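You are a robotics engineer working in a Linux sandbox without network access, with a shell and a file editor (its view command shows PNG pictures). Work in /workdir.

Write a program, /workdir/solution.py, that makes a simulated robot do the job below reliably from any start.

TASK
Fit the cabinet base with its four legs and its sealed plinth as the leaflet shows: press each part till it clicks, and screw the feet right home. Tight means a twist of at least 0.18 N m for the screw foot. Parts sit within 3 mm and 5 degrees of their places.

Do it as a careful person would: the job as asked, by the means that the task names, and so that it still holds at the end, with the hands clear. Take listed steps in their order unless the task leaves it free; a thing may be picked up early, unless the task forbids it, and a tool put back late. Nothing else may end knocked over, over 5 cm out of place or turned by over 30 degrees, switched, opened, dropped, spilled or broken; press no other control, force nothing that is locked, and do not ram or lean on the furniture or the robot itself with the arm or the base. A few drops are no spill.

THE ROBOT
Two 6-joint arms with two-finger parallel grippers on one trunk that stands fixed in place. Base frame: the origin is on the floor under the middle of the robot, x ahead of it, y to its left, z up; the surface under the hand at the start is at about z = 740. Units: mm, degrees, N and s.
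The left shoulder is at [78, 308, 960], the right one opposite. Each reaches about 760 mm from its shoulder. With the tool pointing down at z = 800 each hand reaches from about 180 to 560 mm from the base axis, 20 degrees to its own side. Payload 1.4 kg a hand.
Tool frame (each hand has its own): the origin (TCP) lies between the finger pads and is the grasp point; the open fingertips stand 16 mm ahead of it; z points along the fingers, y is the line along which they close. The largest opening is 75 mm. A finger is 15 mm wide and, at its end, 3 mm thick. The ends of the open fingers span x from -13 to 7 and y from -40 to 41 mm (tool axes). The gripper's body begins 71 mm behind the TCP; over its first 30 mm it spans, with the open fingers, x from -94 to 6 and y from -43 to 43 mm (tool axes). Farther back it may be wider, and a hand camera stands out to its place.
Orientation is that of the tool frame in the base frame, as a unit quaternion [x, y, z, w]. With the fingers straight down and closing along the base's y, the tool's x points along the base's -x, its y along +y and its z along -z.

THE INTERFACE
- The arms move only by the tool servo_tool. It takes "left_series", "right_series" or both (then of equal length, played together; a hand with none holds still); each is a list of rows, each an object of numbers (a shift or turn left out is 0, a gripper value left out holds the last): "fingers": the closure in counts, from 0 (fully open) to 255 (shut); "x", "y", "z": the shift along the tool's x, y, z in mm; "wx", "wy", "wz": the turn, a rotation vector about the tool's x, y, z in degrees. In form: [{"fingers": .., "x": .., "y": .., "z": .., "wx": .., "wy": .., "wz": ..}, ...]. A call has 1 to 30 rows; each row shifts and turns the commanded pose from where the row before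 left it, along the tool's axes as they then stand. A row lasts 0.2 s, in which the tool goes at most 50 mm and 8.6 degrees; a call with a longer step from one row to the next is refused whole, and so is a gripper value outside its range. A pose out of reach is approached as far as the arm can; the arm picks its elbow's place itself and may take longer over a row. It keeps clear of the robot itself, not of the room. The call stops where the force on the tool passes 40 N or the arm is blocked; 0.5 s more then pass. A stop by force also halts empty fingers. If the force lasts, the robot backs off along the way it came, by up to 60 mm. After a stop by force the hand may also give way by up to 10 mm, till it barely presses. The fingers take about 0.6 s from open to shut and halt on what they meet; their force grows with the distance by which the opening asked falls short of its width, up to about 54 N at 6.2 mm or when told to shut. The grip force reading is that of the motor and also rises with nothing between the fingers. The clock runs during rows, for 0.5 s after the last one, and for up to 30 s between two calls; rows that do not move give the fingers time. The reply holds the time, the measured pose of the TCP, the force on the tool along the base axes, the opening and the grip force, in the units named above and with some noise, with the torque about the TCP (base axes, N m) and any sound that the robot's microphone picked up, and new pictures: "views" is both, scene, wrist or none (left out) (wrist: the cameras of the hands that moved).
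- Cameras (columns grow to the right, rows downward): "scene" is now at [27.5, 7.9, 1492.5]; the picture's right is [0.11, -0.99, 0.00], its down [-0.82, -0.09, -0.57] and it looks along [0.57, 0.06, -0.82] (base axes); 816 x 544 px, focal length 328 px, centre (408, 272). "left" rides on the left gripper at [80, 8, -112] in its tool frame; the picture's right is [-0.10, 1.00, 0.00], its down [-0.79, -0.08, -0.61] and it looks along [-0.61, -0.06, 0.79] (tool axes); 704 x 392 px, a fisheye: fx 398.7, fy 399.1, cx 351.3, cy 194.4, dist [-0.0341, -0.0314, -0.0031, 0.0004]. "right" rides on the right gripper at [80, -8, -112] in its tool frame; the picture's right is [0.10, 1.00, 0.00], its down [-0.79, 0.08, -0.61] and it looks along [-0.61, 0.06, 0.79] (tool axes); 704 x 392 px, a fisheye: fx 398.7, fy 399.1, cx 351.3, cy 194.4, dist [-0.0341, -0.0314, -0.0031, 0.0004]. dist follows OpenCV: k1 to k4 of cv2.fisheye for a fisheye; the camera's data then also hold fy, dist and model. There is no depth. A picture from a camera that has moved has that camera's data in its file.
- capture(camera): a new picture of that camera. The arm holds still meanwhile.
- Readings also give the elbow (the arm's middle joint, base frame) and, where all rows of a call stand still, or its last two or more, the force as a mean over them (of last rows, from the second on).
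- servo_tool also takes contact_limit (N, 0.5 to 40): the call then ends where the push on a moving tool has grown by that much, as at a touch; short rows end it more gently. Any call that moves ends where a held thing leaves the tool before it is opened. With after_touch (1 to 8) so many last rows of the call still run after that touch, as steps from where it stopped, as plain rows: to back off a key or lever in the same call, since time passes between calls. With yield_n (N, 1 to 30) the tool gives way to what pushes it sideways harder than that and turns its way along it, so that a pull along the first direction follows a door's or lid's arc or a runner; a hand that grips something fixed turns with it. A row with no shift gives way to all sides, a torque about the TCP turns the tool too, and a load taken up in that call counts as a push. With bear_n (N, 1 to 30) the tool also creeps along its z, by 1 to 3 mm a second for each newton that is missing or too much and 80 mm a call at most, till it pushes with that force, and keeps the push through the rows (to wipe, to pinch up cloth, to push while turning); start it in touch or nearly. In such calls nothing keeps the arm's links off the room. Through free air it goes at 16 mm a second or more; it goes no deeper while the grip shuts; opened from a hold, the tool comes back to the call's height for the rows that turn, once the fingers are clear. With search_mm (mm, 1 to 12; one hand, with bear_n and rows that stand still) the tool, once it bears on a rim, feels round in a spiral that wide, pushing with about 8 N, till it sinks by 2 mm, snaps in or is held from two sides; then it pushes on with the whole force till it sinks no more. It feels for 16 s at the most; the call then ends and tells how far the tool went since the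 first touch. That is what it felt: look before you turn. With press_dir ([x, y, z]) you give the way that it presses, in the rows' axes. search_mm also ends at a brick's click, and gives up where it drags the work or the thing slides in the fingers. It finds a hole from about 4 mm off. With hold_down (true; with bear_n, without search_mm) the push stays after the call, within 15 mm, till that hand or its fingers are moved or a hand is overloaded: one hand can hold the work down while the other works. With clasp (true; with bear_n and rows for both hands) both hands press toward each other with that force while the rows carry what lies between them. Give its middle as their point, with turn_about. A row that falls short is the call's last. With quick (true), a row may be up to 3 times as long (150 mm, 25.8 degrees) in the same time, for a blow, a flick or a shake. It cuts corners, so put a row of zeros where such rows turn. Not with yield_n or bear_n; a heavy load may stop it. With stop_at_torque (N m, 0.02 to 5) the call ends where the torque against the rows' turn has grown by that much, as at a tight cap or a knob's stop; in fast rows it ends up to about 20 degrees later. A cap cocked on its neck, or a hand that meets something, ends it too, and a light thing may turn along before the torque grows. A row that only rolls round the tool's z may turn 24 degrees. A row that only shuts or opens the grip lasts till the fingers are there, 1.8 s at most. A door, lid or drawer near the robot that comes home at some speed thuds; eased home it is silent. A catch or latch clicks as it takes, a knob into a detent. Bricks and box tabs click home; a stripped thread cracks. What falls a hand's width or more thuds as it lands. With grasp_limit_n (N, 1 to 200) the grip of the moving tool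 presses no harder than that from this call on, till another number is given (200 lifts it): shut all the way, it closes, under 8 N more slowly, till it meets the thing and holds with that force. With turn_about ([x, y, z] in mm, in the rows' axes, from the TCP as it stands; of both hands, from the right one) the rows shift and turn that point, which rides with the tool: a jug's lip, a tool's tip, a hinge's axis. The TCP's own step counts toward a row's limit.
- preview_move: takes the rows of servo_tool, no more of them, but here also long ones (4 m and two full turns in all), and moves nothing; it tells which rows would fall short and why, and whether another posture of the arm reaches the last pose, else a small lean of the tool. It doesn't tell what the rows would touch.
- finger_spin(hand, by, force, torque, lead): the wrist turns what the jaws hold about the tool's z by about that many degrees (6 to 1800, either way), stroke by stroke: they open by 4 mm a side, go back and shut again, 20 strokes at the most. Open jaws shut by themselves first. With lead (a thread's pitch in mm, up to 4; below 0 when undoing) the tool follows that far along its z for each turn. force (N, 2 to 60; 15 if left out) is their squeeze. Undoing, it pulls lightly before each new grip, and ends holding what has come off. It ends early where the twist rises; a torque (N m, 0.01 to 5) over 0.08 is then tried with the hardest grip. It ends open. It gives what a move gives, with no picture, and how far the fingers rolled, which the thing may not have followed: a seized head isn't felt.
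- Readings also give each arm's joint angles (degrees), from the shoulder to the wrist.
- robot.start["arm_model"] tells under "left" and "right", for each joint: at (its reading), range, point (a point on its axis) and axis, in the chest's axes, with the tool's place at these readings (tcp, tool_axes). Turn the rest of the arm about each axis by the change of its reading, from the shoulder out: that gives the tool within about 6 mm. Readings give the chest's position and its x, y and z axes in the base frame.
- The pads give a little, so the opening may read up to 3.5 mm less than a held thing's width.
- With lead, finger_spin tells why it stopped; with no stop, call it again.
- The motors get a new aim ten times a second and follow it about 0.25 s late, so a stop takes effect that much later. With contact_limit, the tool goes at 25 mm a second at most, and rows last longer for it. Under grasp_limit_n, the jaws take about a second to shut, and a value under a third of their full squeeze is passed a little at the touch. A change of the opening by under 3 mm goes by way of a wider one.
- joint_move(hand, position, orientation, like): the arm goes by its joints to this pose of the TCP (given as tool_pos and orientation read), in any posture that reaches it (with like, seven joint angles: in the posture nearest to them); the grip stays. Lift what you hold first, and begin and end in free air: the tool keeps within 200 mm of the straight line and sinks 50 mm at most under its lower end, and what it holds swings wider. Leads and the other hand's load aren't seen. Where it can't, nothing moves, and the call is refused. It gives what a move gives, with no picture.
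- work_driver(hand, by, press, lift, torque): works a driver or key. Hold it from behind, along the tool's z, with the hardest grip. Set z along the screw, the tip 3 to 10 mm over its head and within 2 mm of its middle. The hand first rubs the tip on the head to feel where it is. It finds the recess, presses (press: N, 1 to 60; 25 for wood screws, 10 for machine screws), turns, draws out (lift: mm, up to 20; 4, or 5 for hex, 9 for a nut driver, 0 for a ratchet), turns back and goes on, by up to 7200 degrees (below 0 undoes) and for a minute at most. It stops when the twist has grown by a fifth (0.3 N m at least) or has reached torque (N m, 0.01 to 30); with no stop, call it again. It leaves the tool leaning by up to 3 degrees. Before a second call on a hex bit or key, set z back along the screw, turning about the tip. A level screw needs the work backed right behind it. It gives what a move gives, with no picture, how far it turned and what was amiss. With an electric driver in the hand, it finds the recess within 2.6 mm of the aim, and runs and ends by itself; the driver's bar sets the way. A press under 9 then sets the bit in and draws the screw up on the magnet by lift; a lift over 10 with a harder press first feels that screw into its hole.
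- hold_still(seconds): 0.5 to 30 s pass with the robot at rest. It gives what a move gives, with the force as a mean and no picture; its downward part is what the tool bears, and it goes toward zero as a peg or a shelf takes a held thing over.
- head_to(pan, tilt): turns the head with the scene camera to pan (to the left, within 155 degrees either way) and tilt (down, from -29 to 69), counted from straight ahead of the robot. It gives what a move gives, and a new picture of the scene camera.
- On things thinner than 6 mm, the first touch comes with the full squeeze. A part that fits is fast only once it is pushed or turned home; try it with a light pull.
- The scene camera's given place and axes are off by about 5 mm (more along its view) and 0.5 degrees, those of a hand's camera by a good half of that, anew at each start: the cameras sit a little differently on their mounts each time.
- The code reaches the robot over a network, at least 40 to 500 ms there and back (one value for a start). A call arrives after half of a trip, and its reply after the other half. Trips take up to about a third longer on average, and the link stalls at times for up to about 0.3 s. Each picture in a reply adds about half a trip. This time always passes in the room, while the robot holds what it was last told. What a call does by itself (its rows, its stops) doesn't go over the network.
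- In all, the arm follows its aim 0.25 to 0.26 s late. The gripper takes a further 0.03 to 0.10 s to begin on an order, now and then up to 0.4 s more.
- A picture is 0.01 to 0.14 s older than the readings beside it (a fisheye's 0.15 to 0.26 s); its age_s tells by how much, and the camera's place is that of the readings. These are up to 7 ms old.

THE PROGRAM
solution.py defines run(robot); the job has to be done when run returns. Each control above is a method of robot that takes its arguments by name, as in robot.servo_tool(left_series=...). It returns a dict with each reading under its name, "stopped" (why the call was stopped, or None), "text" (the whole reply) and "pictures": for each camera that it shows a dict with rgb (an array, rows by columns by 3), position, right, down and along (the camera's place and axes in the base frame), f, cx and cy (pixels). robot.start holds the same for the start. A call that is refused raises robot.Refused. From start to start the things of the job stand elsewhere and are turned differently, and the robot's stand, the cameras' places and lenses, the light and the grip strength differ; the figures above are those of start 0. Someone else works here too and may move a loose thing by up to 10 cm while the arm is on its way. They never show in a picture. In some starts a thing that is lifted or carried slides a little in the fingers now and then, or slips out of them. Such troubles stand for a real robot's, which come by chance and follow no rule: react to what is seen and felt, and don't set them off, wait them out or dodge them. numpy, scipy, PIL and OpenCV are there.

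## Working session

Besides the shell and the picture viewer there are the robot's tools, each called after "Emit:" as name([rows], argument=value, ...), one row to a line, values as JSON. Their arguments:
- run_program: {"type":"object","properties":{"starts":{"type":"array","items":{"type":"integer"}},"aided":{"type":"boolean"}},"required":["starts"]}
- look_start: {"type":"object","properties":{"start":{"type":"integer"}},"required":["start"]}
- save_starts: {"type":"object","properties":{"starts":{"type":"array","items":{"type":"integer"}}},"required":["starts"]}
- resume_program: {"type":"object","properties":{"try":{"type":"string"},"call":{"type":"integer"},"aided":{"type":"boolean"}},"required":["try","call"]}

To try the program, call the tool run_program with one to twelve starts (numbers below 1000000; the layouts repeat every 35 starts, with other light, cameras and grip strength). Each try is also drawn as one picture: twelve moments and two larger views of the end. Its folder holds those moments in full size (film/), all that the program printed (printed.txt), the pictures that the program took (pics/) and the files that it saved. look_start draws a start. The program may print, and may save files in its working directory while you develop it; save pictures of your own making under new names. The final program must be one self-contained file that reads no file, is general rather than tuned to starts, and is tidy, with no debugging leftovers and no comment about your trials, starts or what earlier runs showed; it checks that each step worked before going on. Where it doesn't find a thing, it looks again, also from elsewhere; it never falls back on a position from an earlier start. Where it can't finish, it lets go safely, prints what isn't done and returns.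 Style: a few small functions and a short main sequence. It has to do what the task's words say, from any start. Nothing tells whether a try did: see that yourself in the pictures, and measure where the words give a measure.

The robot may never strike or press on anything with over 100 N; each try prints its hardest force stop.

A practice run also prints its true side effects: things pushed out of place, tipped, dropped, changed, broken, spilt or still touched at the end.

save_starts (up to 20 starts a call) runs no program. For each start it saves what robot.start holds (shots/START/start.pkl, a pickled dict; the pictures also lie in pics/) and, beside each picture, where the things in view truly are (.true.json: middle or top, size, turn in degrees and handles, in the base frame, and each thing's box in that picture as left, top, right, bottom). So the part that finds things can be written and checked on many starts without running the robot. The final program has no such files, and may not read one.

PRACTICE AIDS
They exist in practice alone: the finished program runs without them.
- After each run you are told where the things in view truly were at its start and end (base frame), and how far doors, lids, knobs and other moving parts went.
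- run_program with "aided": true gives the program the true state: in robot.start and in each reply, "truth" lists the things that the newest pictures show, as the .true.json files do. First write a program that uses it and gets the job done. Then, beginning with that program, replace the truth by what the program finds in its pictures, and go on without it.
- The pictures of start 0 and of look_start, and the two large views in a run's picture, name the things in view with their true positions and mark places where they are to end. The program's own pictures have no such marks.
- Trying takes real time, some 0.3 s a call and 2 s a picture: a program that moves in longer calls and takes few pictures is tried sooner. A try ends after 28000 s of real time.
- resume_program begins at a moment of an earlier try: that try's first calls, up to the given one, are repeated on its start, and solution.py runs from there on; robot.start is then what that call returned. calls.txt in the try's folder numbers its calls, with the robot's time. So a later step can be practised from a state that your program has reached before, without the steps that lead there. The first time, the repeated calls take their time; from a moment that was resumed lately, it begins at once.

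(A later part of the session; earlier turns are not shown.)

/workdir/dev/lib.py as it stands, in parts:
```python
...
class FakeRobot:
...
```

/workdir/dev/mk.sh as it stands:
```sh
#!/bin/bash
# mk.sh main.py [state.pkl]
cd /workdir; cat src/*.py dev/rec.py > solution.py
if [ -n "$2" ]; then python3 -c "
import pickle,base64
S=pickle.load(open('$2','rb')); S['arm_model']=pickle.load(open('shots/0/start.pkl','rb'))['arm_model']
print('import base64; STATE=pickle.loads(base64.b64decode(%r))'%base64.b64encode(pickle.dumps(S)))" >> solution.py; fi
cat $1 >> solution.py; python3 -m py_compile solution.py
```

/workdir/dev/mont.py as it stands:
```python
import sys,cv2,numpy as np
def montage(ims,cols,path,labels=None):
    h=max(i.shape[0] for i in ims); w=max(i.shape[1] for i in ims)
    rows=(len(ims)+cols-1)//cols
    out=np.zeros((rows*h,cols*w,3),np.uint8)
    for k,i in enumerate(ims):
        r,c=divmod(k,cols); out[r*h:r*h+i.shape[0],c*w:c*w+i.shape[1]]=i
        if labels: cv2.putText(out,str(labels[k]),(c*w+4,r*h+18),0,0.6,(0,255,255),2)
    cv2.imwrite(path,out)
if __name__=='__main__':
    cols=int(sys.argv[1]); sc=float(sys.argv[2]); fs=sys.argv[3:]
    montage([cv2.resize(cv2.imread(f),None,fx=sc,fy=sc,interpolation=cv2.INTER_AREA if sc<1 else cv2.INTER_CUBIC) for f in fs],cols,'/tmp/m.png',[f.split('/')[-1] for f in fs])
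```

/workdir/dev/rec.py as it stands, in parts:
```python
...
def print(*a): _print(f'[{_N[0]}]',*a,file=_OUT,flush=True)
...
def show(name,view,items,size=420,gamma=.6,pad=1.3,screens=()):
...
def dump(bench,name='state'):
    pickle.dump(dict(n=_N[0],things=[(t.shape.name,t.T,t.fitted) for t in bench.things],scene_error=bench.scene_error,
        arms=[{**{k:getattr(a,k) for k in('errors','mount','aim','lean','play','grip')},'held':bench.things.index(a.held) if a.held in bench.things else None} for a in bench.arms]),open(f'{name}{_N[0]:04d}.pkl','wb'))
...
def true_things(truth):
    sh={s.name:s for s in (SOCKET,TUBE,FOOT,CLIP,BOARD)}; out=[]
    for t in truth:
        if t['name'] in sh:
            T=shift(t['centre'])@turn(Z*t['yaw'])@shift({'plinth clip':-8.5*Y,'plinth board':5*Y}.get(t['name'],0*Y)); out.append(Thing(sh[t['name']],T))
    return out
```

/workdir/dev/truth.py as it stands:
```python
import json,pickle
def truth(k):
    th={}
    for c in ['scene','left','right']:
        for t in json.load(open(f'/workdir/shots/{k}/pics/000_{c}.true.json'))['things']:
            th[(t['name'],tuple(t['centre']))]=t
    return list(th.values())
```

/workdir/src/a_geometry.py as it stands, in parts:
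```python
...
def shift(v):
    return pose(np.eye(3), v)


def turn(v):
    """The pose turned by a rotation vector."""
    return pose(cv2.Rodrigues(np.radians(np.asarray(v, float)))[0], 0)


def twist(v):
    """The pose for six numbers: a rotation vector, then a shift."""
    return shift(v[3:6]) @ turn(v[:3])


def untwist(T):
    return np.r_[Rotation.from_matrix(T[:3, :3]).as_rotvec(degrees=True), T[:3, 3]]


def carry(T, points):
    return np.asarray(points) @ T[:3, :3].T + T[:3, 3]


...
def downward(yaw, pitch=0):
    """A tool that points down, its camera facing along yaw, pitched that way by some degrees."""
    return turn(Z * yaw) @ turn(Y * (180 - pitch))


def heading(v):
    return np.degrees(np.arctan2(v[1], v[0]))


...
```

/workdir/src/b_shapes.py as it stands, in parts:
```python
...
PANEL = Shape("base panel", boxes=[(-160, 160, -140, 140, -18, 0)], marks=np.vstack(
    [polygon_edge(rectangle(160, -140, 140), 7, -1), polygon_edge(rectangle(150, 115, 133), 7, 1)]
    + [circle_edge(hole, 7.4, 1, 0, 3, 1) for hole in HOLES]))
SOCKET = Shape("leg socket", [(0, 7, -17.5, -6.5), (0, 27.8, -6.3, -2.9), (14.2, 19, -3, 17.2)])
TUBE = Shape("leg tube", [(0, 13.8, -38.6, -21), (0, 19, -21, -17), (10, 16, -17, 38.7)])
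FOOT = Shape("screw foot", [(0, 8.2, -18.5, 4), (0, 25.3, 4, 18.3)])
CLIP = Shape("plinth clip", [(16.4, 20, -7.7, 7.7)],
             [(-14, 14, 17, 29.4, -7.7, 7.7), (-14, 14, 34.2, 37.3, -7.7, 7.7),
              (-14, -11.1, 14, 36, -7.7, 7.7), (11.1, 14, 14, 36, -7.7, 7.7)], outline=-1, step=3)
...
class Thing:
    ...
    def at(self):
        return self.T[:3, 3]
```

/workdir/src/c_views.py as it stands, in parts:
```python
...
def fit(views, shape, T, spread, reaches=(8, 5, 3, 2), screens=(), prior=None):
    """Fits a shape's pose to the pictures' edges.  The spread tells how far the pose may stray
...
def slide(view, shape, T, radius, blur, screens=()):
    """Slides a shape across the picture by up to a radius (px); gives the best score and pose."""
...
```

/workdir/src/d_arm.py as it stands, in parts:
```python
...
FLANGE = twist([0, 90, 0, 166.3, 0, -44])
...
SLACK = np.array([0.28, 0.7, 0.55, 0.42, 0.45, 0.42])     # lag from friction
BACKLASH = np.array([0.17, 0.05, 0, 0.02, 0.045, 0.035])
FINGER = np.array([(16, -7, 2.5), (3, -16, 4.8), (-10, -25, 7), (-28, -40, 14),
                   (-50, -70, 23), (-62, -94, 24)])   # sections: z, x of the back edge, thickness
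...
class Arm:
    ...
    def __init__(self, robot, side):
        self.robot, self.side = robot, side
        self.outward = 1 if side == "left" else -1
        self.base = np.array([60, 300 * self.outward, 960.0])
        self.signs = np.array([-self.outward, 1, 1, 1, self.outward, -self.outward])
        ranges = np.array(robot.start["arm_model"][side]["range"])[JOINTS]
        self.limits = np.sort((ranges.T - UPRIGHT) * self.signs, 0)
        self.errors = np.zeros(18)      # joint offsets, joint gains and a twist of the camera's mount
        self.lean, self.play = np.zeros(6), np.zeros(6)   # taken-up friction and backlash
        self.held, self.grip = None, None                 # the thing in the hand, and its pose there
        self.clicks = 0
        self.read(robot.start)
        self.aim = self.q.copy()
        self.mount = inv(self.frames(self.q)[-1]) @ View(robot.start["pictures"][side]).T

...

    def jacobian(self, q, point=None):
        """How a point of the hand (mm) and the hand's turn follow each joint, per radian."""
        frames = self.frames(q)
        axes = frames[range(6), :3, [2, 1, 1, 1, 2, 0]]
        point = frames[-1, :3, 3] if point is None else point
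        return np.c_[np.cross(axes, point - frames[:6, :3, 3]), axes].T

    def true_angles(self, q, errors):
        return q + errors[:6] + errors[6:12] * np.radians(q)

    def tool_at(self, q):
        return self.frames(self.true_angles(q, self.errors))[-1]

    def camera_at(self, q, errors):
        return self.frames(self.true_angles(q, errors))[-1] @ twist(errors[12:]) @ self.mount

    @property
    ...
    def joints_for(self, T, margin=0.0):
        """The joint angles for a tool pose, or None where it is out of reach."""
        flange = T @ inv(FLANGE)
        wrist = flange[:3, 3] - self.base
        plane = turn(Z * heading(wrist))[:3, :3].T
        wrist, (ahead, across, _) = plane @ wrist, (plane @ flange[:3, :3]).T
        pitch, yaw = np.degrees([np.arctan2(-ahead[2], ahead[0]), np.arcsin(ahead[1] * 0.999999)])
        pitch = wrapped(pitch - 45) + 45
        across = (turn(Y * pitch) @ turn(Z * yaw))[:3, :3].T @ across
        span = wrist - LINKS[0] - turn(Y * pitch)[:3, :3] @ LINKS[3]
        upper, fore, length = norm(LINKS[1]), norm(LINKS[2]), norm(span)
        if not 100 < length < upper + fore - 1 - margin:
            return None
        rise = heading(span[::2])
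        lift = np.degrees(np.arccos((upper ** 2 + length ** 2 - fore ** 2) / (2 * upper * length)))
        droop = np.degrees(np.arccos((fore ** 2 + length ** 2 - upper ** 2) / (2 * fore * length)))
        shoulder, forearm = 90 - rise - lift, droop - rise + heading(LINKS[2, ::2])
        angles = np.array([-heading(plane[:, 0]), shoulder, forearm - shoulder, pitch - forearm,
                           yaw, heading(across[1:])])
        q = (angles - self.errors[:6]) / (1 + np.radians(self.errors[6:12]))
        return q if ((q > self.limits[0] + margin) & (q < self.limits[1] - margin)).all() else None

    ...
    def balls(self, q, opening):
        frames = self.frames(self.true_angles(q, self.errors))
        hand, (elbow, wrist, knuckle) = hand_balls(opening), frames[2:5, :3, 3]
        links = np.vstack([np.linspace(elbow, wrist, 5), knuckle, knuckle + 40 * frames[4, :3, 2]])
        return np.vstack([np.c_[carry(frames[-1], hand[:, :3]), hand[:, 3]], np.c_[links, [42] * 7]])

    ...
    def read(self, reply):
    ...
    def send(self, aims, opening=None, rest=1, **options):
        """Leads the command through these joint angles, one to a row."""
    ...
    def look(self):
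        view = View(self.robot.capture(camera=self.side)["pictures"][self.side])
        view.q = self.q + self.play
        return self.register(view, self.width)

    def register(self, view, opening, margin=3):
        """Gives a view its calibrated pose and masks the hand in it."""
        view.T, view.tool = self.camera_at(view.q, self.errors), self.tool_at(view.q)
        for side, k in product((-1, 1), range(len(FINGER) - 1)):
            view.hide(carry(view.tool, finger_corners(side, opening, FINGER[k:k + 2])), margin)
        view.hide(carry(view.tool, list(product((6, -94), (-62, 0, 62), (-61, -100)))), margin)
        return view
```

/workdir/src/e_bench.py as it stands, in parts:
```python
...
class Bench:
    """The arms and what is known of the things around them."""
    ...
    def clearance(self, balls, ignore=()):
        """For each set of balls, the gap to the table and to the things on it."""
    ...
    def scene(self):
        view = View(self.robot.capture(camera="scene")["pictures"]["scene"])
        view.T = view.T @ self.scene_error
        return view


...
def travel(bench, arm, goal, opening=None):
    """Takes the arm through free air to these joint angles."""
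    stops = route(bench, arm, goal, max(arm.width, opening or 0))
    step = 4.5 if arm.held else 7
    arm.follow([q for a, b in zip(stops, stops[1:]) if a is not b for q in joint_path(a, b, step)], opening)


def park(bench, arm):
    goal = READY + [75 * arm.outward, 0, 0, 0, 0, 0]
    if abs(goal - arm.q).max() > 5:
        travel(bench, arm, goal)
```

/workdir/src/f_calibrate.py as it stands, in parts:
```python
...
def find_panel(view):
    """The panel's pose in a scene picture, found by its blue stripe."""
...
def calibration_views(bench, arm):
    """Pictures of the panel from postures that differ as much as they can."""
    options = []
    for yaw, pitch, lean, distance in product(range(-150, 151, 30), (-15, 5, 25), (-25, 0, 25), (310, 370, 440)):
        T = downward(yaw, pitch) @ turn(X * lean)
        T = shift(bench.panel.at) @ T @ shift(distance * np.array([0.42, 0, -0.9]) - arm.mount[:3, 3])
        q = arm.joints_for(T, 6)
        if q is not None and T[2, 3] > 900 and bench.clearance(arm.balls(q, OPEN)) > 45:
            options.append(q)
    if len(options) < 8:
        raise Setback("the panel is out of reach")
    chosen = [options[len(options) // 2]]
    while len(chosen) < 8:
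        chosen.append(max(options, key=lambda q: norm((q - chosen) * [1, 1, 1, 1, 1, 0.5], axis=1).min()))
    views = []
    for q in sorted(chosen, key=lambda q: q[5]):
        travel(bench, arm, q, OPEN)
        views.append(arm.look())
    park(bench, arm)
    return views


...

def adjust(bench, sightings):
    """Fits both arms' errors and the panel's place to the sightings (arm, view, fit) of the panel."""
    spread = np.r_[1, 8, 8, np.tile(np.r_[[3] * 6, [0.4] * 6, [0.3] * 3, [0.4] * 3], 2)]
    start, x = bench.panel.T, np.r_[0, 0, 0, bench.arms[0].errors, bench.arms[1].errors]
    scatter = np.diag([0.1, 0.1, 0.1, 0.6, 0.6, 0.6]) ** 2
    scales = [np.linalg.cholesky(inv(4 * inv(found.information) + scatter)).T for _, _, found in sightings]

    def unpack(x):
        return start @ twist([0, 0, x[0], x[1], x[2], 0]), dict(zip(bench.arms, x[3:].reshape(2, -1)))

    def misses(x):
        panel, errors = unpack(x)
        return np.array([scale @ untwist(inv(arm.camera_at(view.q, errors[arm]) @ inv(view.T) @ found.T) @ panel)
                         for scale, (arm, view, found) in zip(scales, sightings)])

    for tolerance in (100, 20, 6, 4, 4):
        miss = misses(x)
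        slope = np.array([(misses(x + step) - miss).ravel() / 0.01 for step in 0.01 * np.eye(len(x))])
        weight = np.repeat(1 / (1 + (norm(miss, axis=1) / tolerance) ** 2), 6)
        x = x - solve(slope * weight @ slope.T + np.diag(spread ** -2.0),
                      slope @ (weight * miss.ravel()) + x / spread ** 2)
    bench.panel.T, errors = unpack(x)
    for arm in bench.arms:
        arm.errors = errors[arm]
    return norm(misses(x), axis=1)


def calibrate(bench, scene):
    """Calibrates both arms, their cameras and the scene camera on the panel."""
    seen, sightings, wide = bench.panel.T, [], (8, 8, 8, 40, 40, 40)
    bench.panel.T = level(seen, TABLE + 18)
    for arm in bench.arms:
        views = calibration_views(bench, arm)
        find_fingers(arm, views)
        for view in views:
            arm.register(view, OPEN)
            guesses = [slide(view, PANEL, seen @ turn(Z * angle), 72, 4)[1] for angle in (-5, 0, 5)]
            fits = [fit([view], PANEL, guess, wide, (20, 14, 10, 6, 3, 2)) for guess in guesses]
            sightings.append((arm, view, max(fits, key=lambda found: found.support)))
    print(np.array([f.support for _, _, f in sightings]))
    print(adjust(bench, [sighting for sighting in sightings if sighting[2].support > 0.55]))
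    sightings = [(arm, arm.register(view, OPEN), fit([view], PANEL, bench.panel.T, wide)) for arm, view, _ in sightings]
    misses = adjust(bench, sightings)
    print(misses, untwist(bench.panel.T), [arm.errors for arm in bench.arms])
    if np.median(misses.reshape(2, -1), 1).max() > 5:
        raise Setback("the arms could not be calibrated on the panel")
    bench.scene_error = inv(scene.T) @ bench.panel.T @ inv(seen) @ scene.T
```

```bash
cd /workdir; python3 - <<'E'
import re
s=open('src/d_arm.py').read()
s=s.replace("""BACKLASH = np.array([0.17, 0.05, 0, 0.02, 0.045, 0.035])
""","""BACKLASH = np.array([0.17, 0.05, 0, 0.02, 0.055, 0.065])
SAG = np.array([0, 0.18, 0, 0.5, 1.1, 0])                 # for each 100 mm of the hand's lever
""")
s=s.replace("""        self.errors = np.zeros(18)      # joint offsets, joint gains and a twist of the camera's mount
""","""        self.errors = np.zeros((4, 6))  # the joints' offsets and sags, twists of the base and the camera
""")
s=s.replace("""    def true_angles(self, q, errors):
        return q + errors[:6] + errors[6:12] * np.radians(q)

    def tool_at(self, q):
        return self.frames(self.true_angles(q, self.errors))[-1]

    def camera_at(self, q, errors):
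        return self.frames(self.true_angles(q, errors))[-1] @ twist(errors[12:]) @ self.mount
""","""    def sag(self, angles):
        return -(SAG + self.errors[1]) * self.jacobian(angles, (-35, 0, -100))[2] / 100

    def true_frames(self, q):
        angles = q + self.errors[0]
        mounting = shift(self.base) @ twist(self.errors[2]) @ shift(-self.base)
        return mounting @ self.frames(angles + self.sag(angles))

    def tool_at(self, q):
        return self.true_frames(q)[-1]

    def camera_at(self, q):
        return self.tool_at(q) @ twist(self.errors[3]) @ self.mount
""")
s=s.replace("""    def jacobian(self, q, point=None):
        \"\"\"How a point of the hand (mm) and the hand's turn follow each joint, per radian.\"\"\"
        frames = self.frames(q)
        axes = frames[range(6), :3, [2, 1, 1, 1, 2, 0]]
        point = frames[-1, :3, 3] if point is None else point
        return np.c_[np.cross(axes, point - frames[:6, :3, 3]), axes].T
""","""    def jacobian(self, q, point=(0, 0, 0)):
        \"\"\"How a point of the tool (mm) and the tool's turn follow each joint, per radian.\"\"\"
        frames = self.frames(q)
        axes = frames[range(6), :3, [2, 1, 1, 1, 2, 0]]
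        return np.c_[np.cross(axes, carry(frames[-1], point) - frames[:6, :3, 3]), axes].T
""")
s=s.replace("""        flange = T @ inv(FLANGE)
        wrist = flange[:3, 3] - self.base
""","""        flange = inv(shift(self.base) @ twist(self.errors[2])) @ T @ inv(FLANGE)
        wrist = flange[:3, 3]
""")
s=s.replace("""        q = (angles - self.errors[:6]) / (1 + np.radians(self.errors[6:12]))
""","""        q = angles - self.errors[0] - self.sag(angles)
""")
s=s.replace("frames = self.frames(self.true_angles(q, self.errors))","frames = self.true_frames(q)")
s=s.replace("self.camera_at(view.q, self.errors)","self.camera_at(view.q)")
open('src/d_arm.py','w').write(s)
s=open('src/f_calibrate.py').read()
a=s.index("def adjust"); b=s.index("def calibrate")
s=s[:a]+'''def adjust(bench, sightings):
    """Fits both arms' errors and the panel's place to the sightings (arm, view, fit) of the panel."""
    spread = np.r_[0.7, 6, 6, np.tile(np.r_[0.5, 0.7, 1.2, 3, 3, 3, 0.01, 0.1, 0.15, 0.25, 0.3, 0.3,
                                            0.5, 0.8, 0.01, 7, 5, 4, [0.3] * 3, [0.5] * 3], 2)]
    start, x = bench.panel.T, np.r_[0, 0, 0, np.ravel([arm.errors for arm in bench.arms])]
    scatter = np.diag([0.1, 0.1, 0.1, 0.5, 0.5, 0.5]) ** 2
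    scales = [np.linalg.cholesky(inv(2 * inv(found.information) + scatter)).T for _, _, found in sightings]

    def misses(x):
        bench.panel.T = start @ twist([0, 0, x[0], x[1], x[2], 0])
        bench.arms[0].errors, bench.arms[1].errors = x[3:].reshape(2, 4, 6)
        return np.array([scale @ untwist(inv(arm.camera_at(view.q) @ inv(view.T) @ found.T) @ bench.panel.T)
                         for scale, (arm, view, found) in zip(scales, sightings)])

    for tolerance in (100, 20, 6, 4, 4):
        miss = misses(x)
        slope = np.array([(misses(x + step) - miss).ravel() / 0.01 for step in 0.01 * np.eye(len(x))])
        weight = np.repeat(1 / (1 + (norm(miss, axis=1) / tolerance) ** 2), 6)
        x = x - solve(slope * weight @ slope.T + np.diag(spread ** -2.0),
                      slope @ (weight * miss.ravel()) + x / spread ** 2)
    return norm(misses(x), axis=1)


'''+s[b:]
s=s.replace("len(options) < 8","len(options) < 10").replace("len(chosen) < 8","len(chosen) < 10")
open('src/f_calibrate.py','w').write(s)
E
cat > dev/m1.py <<'E'
@harness
def run(robot):
    b=Bench(robot)
    for a in b.arms: park(b,a)
    sc=b.scene(); b.panel=Thing(PANEL,find_panel(sc)); print(untwist(b.panel.T)); b.things+=[b.panel]+true_things(TRUTH['t'])
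    tp=[t for t in TRUTH['t'] if 'panel' in t['name']][0]; TP=shift(np.array(tp['centre'])+9*Z)@turn(Z*tp['yaw'])
    calibrate(b,sc)
    for t in b.things[2:]: t.T=b.panel.T@inv(TP)@t.T
    b.arms[0].send([]); dump(b)
    for a in b.arms:
      for t in b.things:
        if t.shape in (SOCKET,TUBE,FOOT,CLIP) and (t.at[1]-b.panel.at[1])*a.outward>0:
            for p in (0,15,30,45):
                T=shift(t.at+Z*(t.shape.top+55))@downward(heading(t.at-a.base),p); q=a.joints_for(T,6)
                if q is not None and b.clearance(a.balls(q,75))>25: break
            else: continue
            travel(b,a,q); L=[a.aim-a.q]; v=a.look()
            F=fit([v],t.shape,slide(v,t.shape,t.T,40,1.5)[1],(3,3,3,9,9,9)); show('p',v,[(t.shape,F.T)])
            print(t.shape.name,t.at,p,'vis',F.T[:3,3]-t.at,F.T[:2,2]*57,round(F.support,2))
            for n in (3,8,25): a.send([],rest=n); L.append(a.aim-a.q)
            print('   wait',*L); L=[]
            for amp,n,rep in ((3,14,1),(2,10,2),(2,20,1),(1.6,14,2)):
                a.send([q+3*SLACK*[1,-1,1,-1,1,1]]*3,rest=0)
                a.send([q+SLACK*amp*(1-k/n)*(-1)**k*[1,1,-1,1,1,1] for k in range(n+1) for _ in range(rep)],rest=0); L.append(a.aim-a.q)
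            print('   dith',*L)
      park(b,a)
E
dev/mk.sh dev/m1.py
```

```text
(no output)
```

Emit:
run_program(starts=[6,15], aided=true)

```text
start 6: the program ran to its end; ended at 638 s after 233 calls; force stops 0; side effects: none; picture: runs/008_start6/film.png
truly, at the start (base frame, mm): cabinet base panel middle [477.0, 3.0, 749.0], turned -90.0 degrees; plinth clip middle [498.0, 234.0, 773.0], turned 156.0 degrees; plinth clip middle [438.0, -209.0, 773.0], turned 151.0 degrees; plinth board middle [490.0, -455.0, 792.0], turned -176.0 degrees; leg socket middle [543.0, 379.0, 757.0], turned 103.0 degrees; leg tube middle [297.0, 225.0, 786.0], turned -91.0 degrees; screw foot middle [458.0, 307.0, 762.0], turned -91.0 degrees; leg socket middle [289.0, -293.0, 771.0], turned -92.0 degrees; leg tube middle [292.0, -208.0, 786.0], turned -92.0 degrees; screw foot middle [449.0, -298.0, 762.0], turned -92.0 degrees; leg socket middle [613.0, 246.0, 757.0], turned 149.0 degrees; leg tube middle [377.0, 223.0, 786.0], turned -91.0 degrees; screw foot middle [359.0, 397.0, 759.0], turned -89.0 degrees; leg socket middle [369.0, -295.0, 771.0], turned -92.0 degrees; leg tube middle [372.0, -210.0, 786.0], turned -92.0 degrees; screw foot middle [657.0, -272.0, 759.0], turned -105.0 degrees
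truly, at the end (base frame, mm): cabinet base panel middle [477.0, 3.0, 749.0], turned -90.0 degrees; plinth clip middle [498.0, 234.0, 773.0], turned 156.0 degrees; plinth clip middle [438.0, -209.0, 773.0], turned 151.0 degrees; plinth board middle [490.0, -455.0, 792.0], turned -176.0 degrees; leg socket middle [543.0, 379.0, 757.0], turned 103.0 degrees; leg tube middle [297.0, 225.0, 786.0], turned -91.0 degrees; screw foot middle [458.0, 307.0, 762.0], turned -91.0 degrees; leg socket middle [289.0, -293.0, 771.0], turned -92.0 degrees; leg tube middle [292.0, -208.0, 786.0], turned -92.0 degrees; screw foot middle [449.0, -298.0, 762.0], turned -92.0 degrees; leg socket middle [613.0, 246.0, 757.0], turned 149.0 degrees; leg tube middle [377.0, 223.0, 786.0], turned -91.0 degrees; screw foot middle [359.0, 397.0, 759.0], turned -89.0 degrees; leg socket middle [369.0, -295.0, 771.0], turned -92.0 degrees; leg tube middle [372.0, -210.0, 786.0], turned -92.0 degrees; screw foot middle [657.0, -272.0, 759.0], turned -105.0 degrees

start 15: the program ran to its end; ended at 668 s after 233 calls; force stops 0; side effects: none; picture: runs/008_start15/film.png
truly, at the start (base frame, mm): cabinet base panel middle [373.0, -37.0, 749.0], turned -91.0 degrees; plinth clip middle [462.0, 184.0, 773.0], turned 80.0 degrees; plinth clip middle [464.0, -290.0, 773.0], turned -110.0 degrees; plinth board middle [398.0, -465.0, 792.0], turned -179.0 degrees; leg socket middle [442.0, 346.0, 757.0], turned 179.0 degrees; leg tube middle [275.0, 180.0, 786.0], turned -90.0 degrees; screw foot middle [701.0, 257.0, 759.0], turned -157.0 degrees; leg socket middle [251.0, -340.0, 771.0], turned -98.0 degrees; leg tube middle [264.0, -256.0, 786.0], turned -98.0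 degrees; screw foot middle [562.0, -286.0, 760.0], turned -161.0 degrees; leg socket middle [586.0, 29.0, 757.0], turned -18.0 degrees; leg tube middle [284.0, 348.0, 779.0], turned -92.0 degrees; screw foot middle [515.0, 265.0, 762.0], turned -90.0 degrees; leg socket middle [375.0, -548.0, 757.0], turned -13.0 degrees; leg tube middle [704.0, -289.0, 779.0], turned 74.0 degrees; screw foot middle [489.0, -375.0, 762.0], turned -98.0 degrees
truly, at the end (base frame, mm): cabinet base panel middle [373.0, -37.0, 749.0], turned -91.0 degrees; plinth clip middle [462.0, 184.0, 773.0], turned 80.0 degrees; plinth clip middle [464.0, -290.0, 773.0], turned -110.0 degrees; plinth board middle [398.0, -465.0, 792.0], turned -179.0 degrees; leg socket middle [442.0, 346.0, 757.0], turned 179.0 degrees; leg tube middle [275.0, 180.0, 786.0], turned -90.0 degrees; screw foot middle [701.0, 257.0, 759.0], turned -157.0 degrees; leg socket middle [251.0, -340.0, 771.0], turned -98.0 degrees; leg tube middle [264.0, -256.0, 786.0], turned -98.0 degrees; screw foot middle [562.0, -286.0, 760.0], turned -161.0 degrees; leg socket middle [586.0, 29.0, 757.0], turned -18.0 degrees; leg tube middle [284.0, 348.0, 779.0], turned -92.0 degrees; screw foot middle [515.0, 265.0, 762.0], turned -90.0 degrees; leg socket middle [375.0, -548.0, 757.0], turned -13.0 degrees; leg tube middle [704.0, -289.0, 779.0], turned 74.0 degrees; screw foot middle [489.0, -375.0, 762.0], turned -98.0 degrees
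```

```bash
cd /workdir; cat runs/008_start6/log.txt; grep -v wait runs/008_start15/log.txt
```

```text
[3] [  0.33  -0.36 -90.2  479.55   1.53 770.43]
[25] fingers 0.9444437791954703 [ 0.03 -0.08  0.01  3.26  1.82  3.28]
[48] fingers 0.9332576682576605 [ 0.04  0.01 -0.01  3.66 -0.44 -4.3 ]
[48] [0.81 0.78 0.83 0.76 0.75 0.82 0.82 0.6  0.84 0.8  0.86 0.93 0.92 0.91 0.88 0.89 0.87 0.85 0.9  0.89]
[48] [ 1.63  1.74  1.    1.17  1.66  1.71  1.6  20.96  0.9   1.23  1.31  2.05  1.24  1.14  1.33  3.29  2.45  1.42  1.53  1.16]
[48] [1.47 1.75 1.   1.23 1.75 1.82 1.59 1.36 0.92 1.22 1.3  2.04 1.21 1.14 1.32 3.3  2.44 1.41 1.53 1.16] [ -0.    -0.   -90.37 471.64   3.87 758.  ] [array([[-0.4 , -0.6 ,  0.41, -0.44,  0.61,  3.77],
       [ 0.  ,  0.01, -0.04, -0.11, -0.18,  0.  ],
       [ 0.08, -0.45, -0.  , -6.65, -1.4 ,  0.3 ],
       [-0.22,  0.03,  0.03, -0.37,  0.05,  0.27]]), array([[-0.07, -0.4 , -0.25,  4.45,  0.55, -0.58],
       [ 0.  , -0.01, -0.01, -0.06, -0.21, -0.01],
       [ 0.02, -0.56, -0.  ,  9.85,  1.11, -5.14],
       [-0.01, -0.07,  0.03,  0.09, -0.12,  0.34]])]
[51] plinth clip [497.66 242.47 773.  ] 0 vis [-1.2   0.05 -2.34] [0.45 0.03] 0.75
[54]    wait [-0.11  0.93 -0.55  0.15 -0.07 -0.19] [-0.1   0.94 -0.57  0.21 -0.07 -0.19] [-0.09  0.94 -0.56  0.22 -0.07 -0.18] [-0.07  0.91 -0.49  0.22 -0.06 -0.18]
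[62]    dith [-0.05 -0.33  0.1  -0.29  0.14 -0.1 ] [ 0.09 -0.06  0.74 -0.59  0.15  0.  ] [ 0.07 -0.03 -0.02 -0.02  0.24  0.  ] [ 0.08  0.01  0.01 -0.19  0.15  0.1 ]
[64] leg socket [540.1  379.43 757.  ] 15 vis [-2.33 -0.11 -0.64] [0.78 0.15] 0.51
[67]    wait [ 0.25 -1.12  0.57 -0.81  0.27 -0.13] [ 0.25 -1.12  0.58 -0.8   0.27 -0.13] [ 0.25 -1.11  0.58 -0.81  0.27 -0.13] [ 0.2  -1.09  0.59 -0.81  0.28 -0.12]
[75]    dith [ 0.12 -0.08 -0.11 -0.2   0.07  0.36] [ 0.13 -0.25  0.02 -0.08  0.07  0.26] [ 0.05  0.31 -0.09 -0.37  0.18  0.16] [ 0.    0.23 -0.1  -0.19  0.16  0.26]
[77] leg tube [293.1  227.04 786.  ] 0 vis [-1.31 -1.4  -3.61] [-0.18 -0.3 ] 0.61
[80]    wait [-0.33 -0.5   0.47  0.29  0.12  0.32] [-0.33 -0.49  0.46  0.27  0.13  0.32] [-0.33 -0.5   0.45  0.28  0.13  0.32] [-0.32 -0.47  0.39  0.28  0.13  0.32]
[88]    dith [ 0.03 -0.1   0.24 -0.18  0.28  0.14] [-0.01 -0.09  0.16 -0.27  0.26 -0.07] [ 0.13 -0.1   0.28 -0.35  0.18  0.24] [ 0.13 -0.09  0.27 -0.16  0.18  0.24]
[90] screw foot [454.63 307.99 762.  ] 0 vis [-1.62 -1.33 -0.37] [2.44 0.22] 0.64
[93]    wait [ 0.31  0.64  0.18 -1.15  0.23  0.02] [ 0.3   0.6   0.22 -1.16  0.23  0.02] [ 0.29  0.57  0.28 -1.17  0.22  0.01] [ 0.26  0.57  0.29 -1.17  0.21  0.01]
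[101]    dith [ 0.12 -0.17  0.42 -0.15  0.11 -0.  ] [ 0.09 -0.2   0.76 -0.69  0.2   0.19] [ 0.12 -0.09  0.19 -0.27  0.31  0.2 ] [ 0.1   0.2   0.13 -0.33  0.21  0.2 ]
[103] leg socket [609.23 245.98 757.  ] 30 vis [ 0.33  0.83 -1.62] [ 0.41 -0.2 ] 0.66
[106]    wait [-0.06  0.6   0.04 -1.03  0.31  0.35] [-0.07  0.58  0.05 -0.96  0.31  0.35] [-0.05  0.57  0.07 -0.94  0.31  0.36] [-0.04  0.55  0.15 -0.95  0.32  0.36]
[114]    dith [ 0.15  0.15  0.22 -0.51  0.07  0.27] [ 0.1   0.03  0.11 -0.21  0.16  0.07] [ 0.13 -0.02 -0.   -0.3  -0.04  0.17] [ 0.05  0.18  0.11 -0.29  0.07  0.28]
[116] leg tube [373.08 224.52 786.  ] 0 vis [-1.24 -0.67 -4.33] [ 0.17 -0.48] 0.63
[119]    wait [-0.02 -0.72  0.79 -0.15  0.29  0.4 ] [-0.02 -0.72  0.79 -0.16  0.29  0.41] [-0.02 -0.69  0.73 -0.13  0.29  0.41] [ 0.   -0.63  0.69 -0.15  0.3   0.41]
[127]    dith [-0.06  0.03  0.08 -0.35  0.11  0.22] [ 0.09  0.04  0.15 -0.28  0.23  0.13] [ 0.06  0.13  0.16 -0.26  0.32  0.12] [ 0.07 -0.07  0.14 -0.09  0.32  0.13]
[129] screw foot [356.22 398.63 759.  ] 0 vis [-2.8  -0.98 -0.8 ] [2.68 0.86] 0.63
[132]    wait [ 0.27  0.65  0.14 -0.32  0.52 -0.19] [ 0.27  0.64  0.13 -0.32  0.52 -0.09] [ 0.22  0.62  0.13 -0.32  0.55 -0.09] [ 0.21  0.61  0.1  -0.33  0.54 -0.09]
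[140]    dith [ 0.    0.02 -0.08 -0.27  0.26  0.1 ] [ 0.17 -0.01 -0.1  -0.17  0.24  0.1 ] [ 0.04  0.08 -0.03 -0.29  0.23  0.19] [ 0.11  0.06 -0.12 -0.27  0.16  0.3 ]
[143] plinth clip [ 435.43 -200.46  773.  ] 0 vis [ 2.1   0.07 -1.78] [0.09 0.42] 0.73
[146]    wait [ 0.35  0.86 -1.   -0.07 -0.53 -0.36] [ 0.34  0.83 -0.95 -0.1  -0.53 -0.36] [ 0.3   0.83 -0.93 -0.09 -0.5  -0.35] [ 0.23  0.79 -0.82 -0.11 -0.53 -0.36]
[154]    dith [-0.11 -0.08 -0.3   0.32 -0.03 -0.14] [-0.09 -0.01 -0.57  0.36 -0.12 -0.04] [-0.18  0.12 -0.36  0.26 -0.01 -0.04] [-0.12 -0.11 -0.02  0.12 -0.03 -0.04]
[156] leg socket [ 281.71 -290.89  771.  ] 0 vis [ 1.37 -0.79  0.58] [-0.3  -0.27] 0.64
[159]    wait [-0.3  -0.43  0.02  0.07 -0.26 -0.17] [-0.3  -0.43  0.01  0.06 -0.26 -0.17] [-0.32 -0.44 -0.01  0.05 -0.28 -0.17] [-0.22 -0.4  -0.08  0.14 -0.28 -0.17]
[167]    dith [-0.24 -0.28 -0.04  0.19 -0.05  0.02] [-0.26 -0.2  -0.19  0.27 -0.06 -0.28] [-0.33 -0.19 -0.17  0.18 -0.04 -0.28] [-0.26 -0.18 -0.06  0.07 -0.16 -0.28]
[169] leg tube [ 285.27 -205.92  786.  ] 0 vis [ 1.53 -0.54 -2.69] [-0.06  0.03] 0.61
[172]    wait [-0.11  0.45 -0.57 -0.2   0.06 -0.63] [-0.2   0.43 -0.52 -0.22  0.07 -0.63] [-0.2   0.44 -0.5  -0.21  0.07 -0.63] [-0.22  0.41 -0.49 -0.18  0.06 -0.64]
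[180]    dith [-0.24 -0.03 -0.13  0.26 -0.04 -0.32] [-0.37 -0.23  0.05  0.14 -0.05 -0.22] [-0.37 -0.24 -0.05  0.05 -0.15 -0.22] [-0.25 -0.2   0.03  0.1  -0.04 -0.32]
[182] screw foot [ 441.67 -296.94  762.  ] 0 vis [1.34 0.12 0.41] [ 2.66 -0.04] 0.63
[185]    wait [-0.53  0.49 -0.08 -0.61 -0.37 -0.11] [-0.52  0.48 -0.08 -0.61 -0.37 -0.11] [-0.51  0.49 -0.06 -0.59 -0.36 -0.11] [-0.43  0.45  0.03 -0.58 -0.38 -0.11]
[193]    dith [-0.3  -0.31  0.09  0.08  0.04 -0.16] [-0.32 -0.08  0.1  -0.14 -0.07 -0.26] [-0.2  -0.18  0.08 -0.16 -0.16 -0.36] [-0.35 -0.09  0.36 -0.17 -0.08 -0.27]
[195] leg socket [ 361.7  -293.42  771.  ] 0 vis [ 1.27 -0.91  0.67] [-0.84  0.15] 0.6
[198]    wait [ 0.01 -1.04  0.63 -0.32 -0.43 -0.76] [-0.03 -1.03  0.62 -0.32 -0.4  -0.75] [-0.04 -1.03  0.61 -0.33 -0.4  -0.75] [-0.07 -0.99  0.52 -0.25 -0.41 -0.76]
[206]    dith [-0.2  -0.29  0.04  0.29 -0.24 -0.17] [-0.21 -0.16 -0.14  0.09 -0.24 -0.07] [-0.34 -0.29  0.09  0.14 -0.06 -0.18] [-0.27 -0.3   0.18 -0.06 -0.08 -0.18]
[208] leg tube [ 365.25 -208.44  786.  ] 0 vis [ 1.06 -0.49 -1.45] [-0.28 -0.03] 0.58
[211]    wait [ 0.05  0.78 -0.77  0.    0.09 -0.29] [ 0.06  0.78 -0.76  0.01  0.09 -0.29] [ 0.04  0.78 -0.74  0.02  0.08 -0.29] [ 0.01  0.76 -0.67  0.02  0.02 -0.28]
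[219]    dith [-0.26 -0.19 -0.11  0.16  0.01 -0.17] [-0.27 -0.19  0.15  0.12  0.   -0.37] [-0.28 -0.26  0.19 -0.06 -0.1  -0.17] [-0.22 -0.29  0.08  0.06 -0.12 -0.08]
[221] screw foot [ 649.84 -272.3   759.  ] 30 vis [1.47 0.87 0.72] [ 0.62 -0.38] 0.63
[224]    wait [-0.37  0.95 -0.95  0.06 -0.31  0.03] [-0.36  0.96 -0.94  0.07 -0.31  0.03] [-0.34  0.92 -0.87  0.05 -0.31  0.04] [-0.31  0.89 -0.76  0.07 -0.33  0.03]
[232]    dith [-0.17 -0.37  0.41 -0.35  0.1  -0.18] [-0.13 -0.21  0.25 -0.13 -0.01 -0.18] [-0.21 -0.01 -0.39  0.31  0.09 -0.18] [-0.23 -0.46  0.43 -0.14 -0.01 -0.08]
[233] real 641.9552326202393 cpu 7.535429548 pics 34
[3] [  0.27  -0.41 -90.75 379.16 -37.34 763.08]
[26] fingers 0.949395859040916 [ 0.12  0.03 -0.11 -2.34  3.93  6.82]
[48] fingers 0.9085018300961111 [ 0.13  0.1  -0.11  2.09 -0.63  0.04]
[48] [0.69 0.86 0.85 0.78 0.83 0.88 0.79 0.83 0.85 0.82 0.87 0.87 0.94 0.84 0.86 0.84 0.87 0.61 0.86 0.88]
[48] [ 1.66  0.97  1.56  1.25  1.21  1.31  1.79  1.03  0.67  1.11  0.88  1.03  0.68  1.01  0.89  1.82  0.55 31.72  1.39  0.83]
[48] [1.67 0.96 1.56 1.24 1.21 1.33 1.78 1.02 0.67 1.1  0.79 1.01 0.88 1.29 1.13 2.   0.7  1.37 1.28 0.74] [ -0.    -0.   -91.06 365.68 -41.08 758.  ] [array([[-0.52, -0.41,  0.46,  1.34,  0.18, -0.66],
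       [ 0.  , -0.02,  0.03, -0.06, -0.16,  0.04],
       [ 0.25, -0.88, -0.  ,  2.18, -1.87, -0.93],
       [-0.05, -0.15, -0.04, -0.05,  0.1 ,  0.1 ]]), array([[ 0.59, -0.03,  0.59,  2.76, -3.11, -0.97],
       [ 0.  , -0.02, -0.  , -0.04, -0.16,  0.02],
       [-0.18, -1.01,  0.  ,  3.13,  2.55, -1.27],
       [-0.05, -0.35,  0.05, -0.09, -0.22,  0.09]])]
[51] plinth clip [463.26 178.35 773.  ] 0 vis [ 2.85 -1.05 -1.65] [-0.44 -0.08] 0.74
[62]    dith [ 0.05 -0.27 -0.12  0.01  0.03  0.15] [-0.07  0.06 -0.55  0.16  0.03 -0.05] [ 0.01  0.03 -0.36  0.07 -0.18  0.15] [ 0.02 -0.01 -0.84  0.22 -0.08  0.15]
[64] leg socket [435.05 341.86 757.  ] 0 vis [ 3.06 -1.34  1.74] [0.24 0.11] 0.54
[75]    dith [ 0.01 -0.23 -0.14  0.13 -0.12 -0.04] [ 0.   -0.01 -0.89  0.47 -0.22 -0.04] [-0.14  0.01 -0.29  0.25 -0.14  0.06] [-0.05  0.03 -0.5   0.33 -0.25  0.16]
[77] leg tube [267.89 176.02 786.  ] 0 vis [ 2.62 -0.26 -4.01] [-0.13 -0.29] 0.64
[88]    dith [ 0.01 -0.3  -0.21  0.17 -0.15  0.06] [ 0.13 -0.17 -0.37  0.39 -0.04  0.07] [ 0.2  -0.16 -0.33  0.02 -0.06  0.06] [ 0.   -0.11 -0.51  0.18  0.05 -0.04]
[90] screw foot [693.96 252.6  759.  ] 45 vis [ 3.3  -2.62  0.95] [-0.34 -0.29] 0.7
[101]    dith [-0.03 -0.14 -0.95  0.57 -0.13 -0.02] [-0.07 -0.29 -0.38  0.06 -0.14 -0.22] [ 0.13  0.38 -1.62  0.83 -0.14 -0.13] [ 0.02  0.04 -0.98  0.34 -0.25 -0.13]
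[103] leg socket [578.74  24.71 757.  ] 30 vis [ 2.46 -1.85 -1.19] [ 0.31 -0.26] 0.67
[114]    dith [-0.01  0.08 -0.71  0.06  0.01 -0.06] [ 0.04  0.14 -0.44  0.04 -0.1  -0.16] [ 0.05 -0.34 -0.92  0.45 -0.1  -0.16] [-0.01  0.08 -0.89  0.68 -0.09 -0.06]
[116] leg tube [277.05 344.01 779.  ] 0 vis [ 3.38  0.27 -2.84] [-0.27 -0.22] 0.74
[127]    dith [ 0.02 -0.06 -0.27  0.13 -0.13 -0.12] [-0.18  0.13 -0.17 -0.06 -0.12 -0.42] [-0.01 -0.06 -0.39  0.11 -0.15 -0.13] [-0.09 -0.15 -0.06 -0.17 -0.23 -0.13]
[129] screw foot [507.97 260.78 762.  ] 0 vis [ 2.31 -1.14  0.59] [ 1.67 -0.05] 0.64
[140]    dith [ 0.04 -0.05 -0.56  0.18 -0.11 -0.02] [-0.   -0.22 -0.34 -0.02 -0.12 -0.12] [-0.03  0.44 -0.71  0.33 -0.1  -0.11] [ 0.03  0.43 -1.28  0.67 -0.11 -0.12]
[143] plinth clip [ 448.44 -291.25  773.  ] 0 vis [-0.08 -0.45 -1.99] [-0.17  0.43] 0.77
[154]    dith [ 0.05 -0.22 -0.35 -0.1   0.01  0.02] [-0.05 -0.11 -0.38  0.26  0.01 -0.28] [-0.02  0.   -0.39  0.34  0.02  0.02] [-0.08  0.31 -0.9   0.62 -0.01 -0.28]
[156] leg socket [ 243.38 -343.96  771.  ] 0 vis [-2.59  0.95  1.43] [-1.29 -0.12] 0.62
[167]    dith [-0.07 -0.05 -0.2   0.26 -0.08 -0.12] [-0.14  0.23 -0.05 -0.07  0.04 -0.21] [-0.07  0.06 -0.21  0.24  0.01 -0.32] [ 0.04 -0.44 -0.03  0.32 -0.07 -0.21]
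[169] leg tube [ 256.46 -259.97  786.  ] 0 vis [-1.05  0.78 -2.63] [-0.03  0.38] 0.63
[180]    dith [-0.04 -0.29 -0.25  0.43  0.09  0.09] [ 0.1  -0.09 -0.45  0.43  0.02 -0.1 ] [-0.05 -0.24 -0.31  0.4   0.08 -0.01] [-0.14 -0.27 -0.19  0.26  0.09 -0.31]
[182] screw foot [ 554.43 -290.26  760.  ] 15 vis [-1.05 -1.1   0.2 ] [5.77 0.19] 0.67
[193]    dith [ 0.11 -0.08 -0.35  0.21  0.07  0.02] [ 0.05 -0.19 -0.5   0.16  0.09  0.22] [ 0.09  0.17 -0.66  0.32  0.17 -0.18] [ 0.04  0.2  -0.41  0.36  0.08  0.02]
[195] leg socket [ 367.17 -552.08  757.  ] 0 vis [-4.2   0.58  3.41] [-1.67  0.64] 0.62
[206]    dith [ 0.12 -0.06  0.1   0.08  0.08 -0.01] [ 0.07 -0.33  0.02  0.07  0.1  -0.2 ] [-0.03 -0.3  -0.39  0.15  0.1   0.2 ] [-0.06 -0.01 -0.46  0.19  0.09 -0.  ]
[208] leg tube [ 696.43 -293.4   779.  ] 45 vis [ 1.19 -1.95 -1.1 ] [-0.77 -0.18] 0.75
[219]    dith [ 0.03 -0.98  0.58 -0.08  0.25 -0.1 ] [-0.05 -0.77  0.37  0.21  0.25 -0.  ] [ 0.05 -1.01  0.25  0.01  0.05 -0.1 ] [ 0.03 -0.11 -0.53  0.42  0.15  0.1 ]
[221] screw foot [ 481.34 -379.19  762.  ] 0 vis [-3.76 -1.49 -4.07] [-0.03  2.02] 0.41
[232]    dith [-0.19 -0.17 -0.18  0.16  0.1  -0.3 ] [-0.07 -0.21  0.27 -0.07  0.11 -0.4 ] [ 0.02 -0.3   0.48 -0.36  0.1  -0.  ] [-0.12 -0.04 -0.08 -0.05  0.09 -0.2 ]
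[233] real 663.5236840248108 cpu 7.731575788000001 pics 34
```

```bash
cd /workdir; cat > dev/t17.py <<'E'
from lib import *
from truth import truth
b=Bench(FakeRobot(0))
for k in range(35):
    th=truth(k); tp=[t for t in th if 'panel' in t['name']][0]; TP=shift(np.array(tp['centre'])+9*Z)@turn(Z*tp['yaw'])
    bd=[t for t in th if 'board' in t['name']]
    B=TP@shift([0,93.3,46]); res=[]
    for a in b.arms:
        best=None
        for off in (0,30,60,90,120,150):
            for lean in (0,15,30,45,60,75):
                for so,sl,fl in product((1,-1),(1,-1),(0,180)):
                    if sl<0 and lean>35: continue
                    T=B@shift([so*off,0,30])@downward(fl,sl*lean)
                    if best is None and a.joints_for(T,3) is not None and a.joints_for(shift(30*Z)@T,3) is not None: best=(off,sl*lean)
        res.append(best)
    print(k,tp['centre'][:2],tp['yaw'],[(t['centre'][:2],t['yaw']) for t in bd],res)
E
python3 dev/t17.py
```

```text
0 [502.0, -48.0] 11.0 [([524.0, -476.0], 179.0)] [(0, 15), (0, 30)]
1 [328.0, -54.0] -90.0 [([363.0, -456.0], -178.0)] [(0, 15), (0, 0)]
2 [377.0, -26.0] -85.0 [([335.0, -416.0], -178.0)] [(0, 15), (0, 0)]
3 [329.0, -52.0] -88.0 [([392.0, -455.0], -178.0)] [(0, 15), (0, 0)]
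4 [461.0, -109.0] -95.0 [([414.0, -647.0], 11.0)] [(0, 75), (0, 0)]
5 [426.0, 54.0] -83.0 [([445.0, -360.0], 180.0)] [(0, 15), (0, -30)]
6 [477.0, 3.0] -90.0 [([490.0, -455.0], -176.0)] [(0, 60), (0, 60)]
7 [426.0, -96.0] -90.0 [([436.0, -535.0], -173.0)] [(0, 45), (0, 0)]
8 [364.0, -41.0] -87.0 [([386.0, -465.0], 177.0)] [(0, 15), (0, 0)]
9 [420.0, -44.0] -86.0 [([491.0, -475.0], 177.0)] [(0, 30), (0, 0)]
10 [353.0, -39.0] -87.0 [([357.0, -457.0], -180.0)] [(0, 15), (0, 0)]
11 [320.0, -94.0] -86.0 [([385.0, -521.0], -177.0)] [(0, 15), (0, 0)]
12 [395.0, 9.0] -93.0 [([371.0, -443.0], 163.0)] [(0, 15), (0, 30)]
13 [504.0, 50.0] -99.0 [([486.0, -401.0], 177.0)] [None, (0, 60)]
14 [311.0, -101.0] -94.0 [([409.0, -502.0], 175.0)] [(0, 30), (0, 0)]
15 [373.0, -37.0] -91.0 [([398.0, -465.0], -179.0)] [(0, 30), (0, 0)]
16 [420.0, -64.0] -91.0 [([369.0, -451.0], -180.0)] [(0, 45), (0, 0)]
17 [398.0, 10.0] -90.0 [([443.0, -449.0], 164.0)] [(0, 15), (0, 30)]
18 [321.0, -41.0] -85.0 [([342.0, -464.0], -178.0)] [(0, 15), (0, 0)]
19 [389.0, 13.0] -93.0 [([453.0, -456.0], 160.0)] [(0, 15), (0, 15)]
20 [412.0, -43.0] -95.0 [([473.0, -564.0], 9.0)] [(0, -30), (0, 15)]
21 [397.0, -66.0] -91.0 [([416.0, -550.0], 2.0)] [(0, 45), (0, 0)]
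22 [380.0, -87.0] -91.0 [([432.0, -503.0], 168.0)] [(0, 45), (0, 0)]
23 [422.0, -43.0] 90.0 [([444.0, -446.0], -177.0)] [(0, 0), (0, 0)]
24 [309.0, -42.0] -94.0 [([315.0, -480.0], 171.0)] [(0, 15), (0, 0)]
25 [517.0, -25.0] -1.0 [([475.0, -410.0], -175.0)] [(0, 15), (0, 45)]
26 [369.0, -45.0] -90.0 [([422.0, -474.0], -179.0)] [(0, 30), (0, 0)]
27 [455.0, -50.0] -90.0 [([488.0, -493.0], -172.0)] [(0, 60), (0, -15)]
28 [463.0, -6.0] -180.0 [([472.0, -405.0], 175.0)] [(0, 30), (0, 0)]
29 [436.0, 5.0] -93.0 [([503.0, -519.0], -13.0)] [(0, -15), (0, 30)]
30 [432.0, -265.0] -89.0 [([445.0, -660.0], 180.0)] [(60, 75), (0, 0)]
31 [420.0, -10.0] -89.0 [([431.0, -492.0], -4.0)] [(0, 30), (0, -15)]
32 [308.0, -64.0] -88.0 [([409.0, -458.0], -179.0)] [(0, 15), (0, 0)]
33 [392.0, -18.0] -90.0 [([444.0, -447.0], 168.0)] [(0, 30), (0, 15)]
34 [385.0, -101.0] -91.0 [([364.0, -552.0], 178.0)] [(0, 45), (0, 0)]
```

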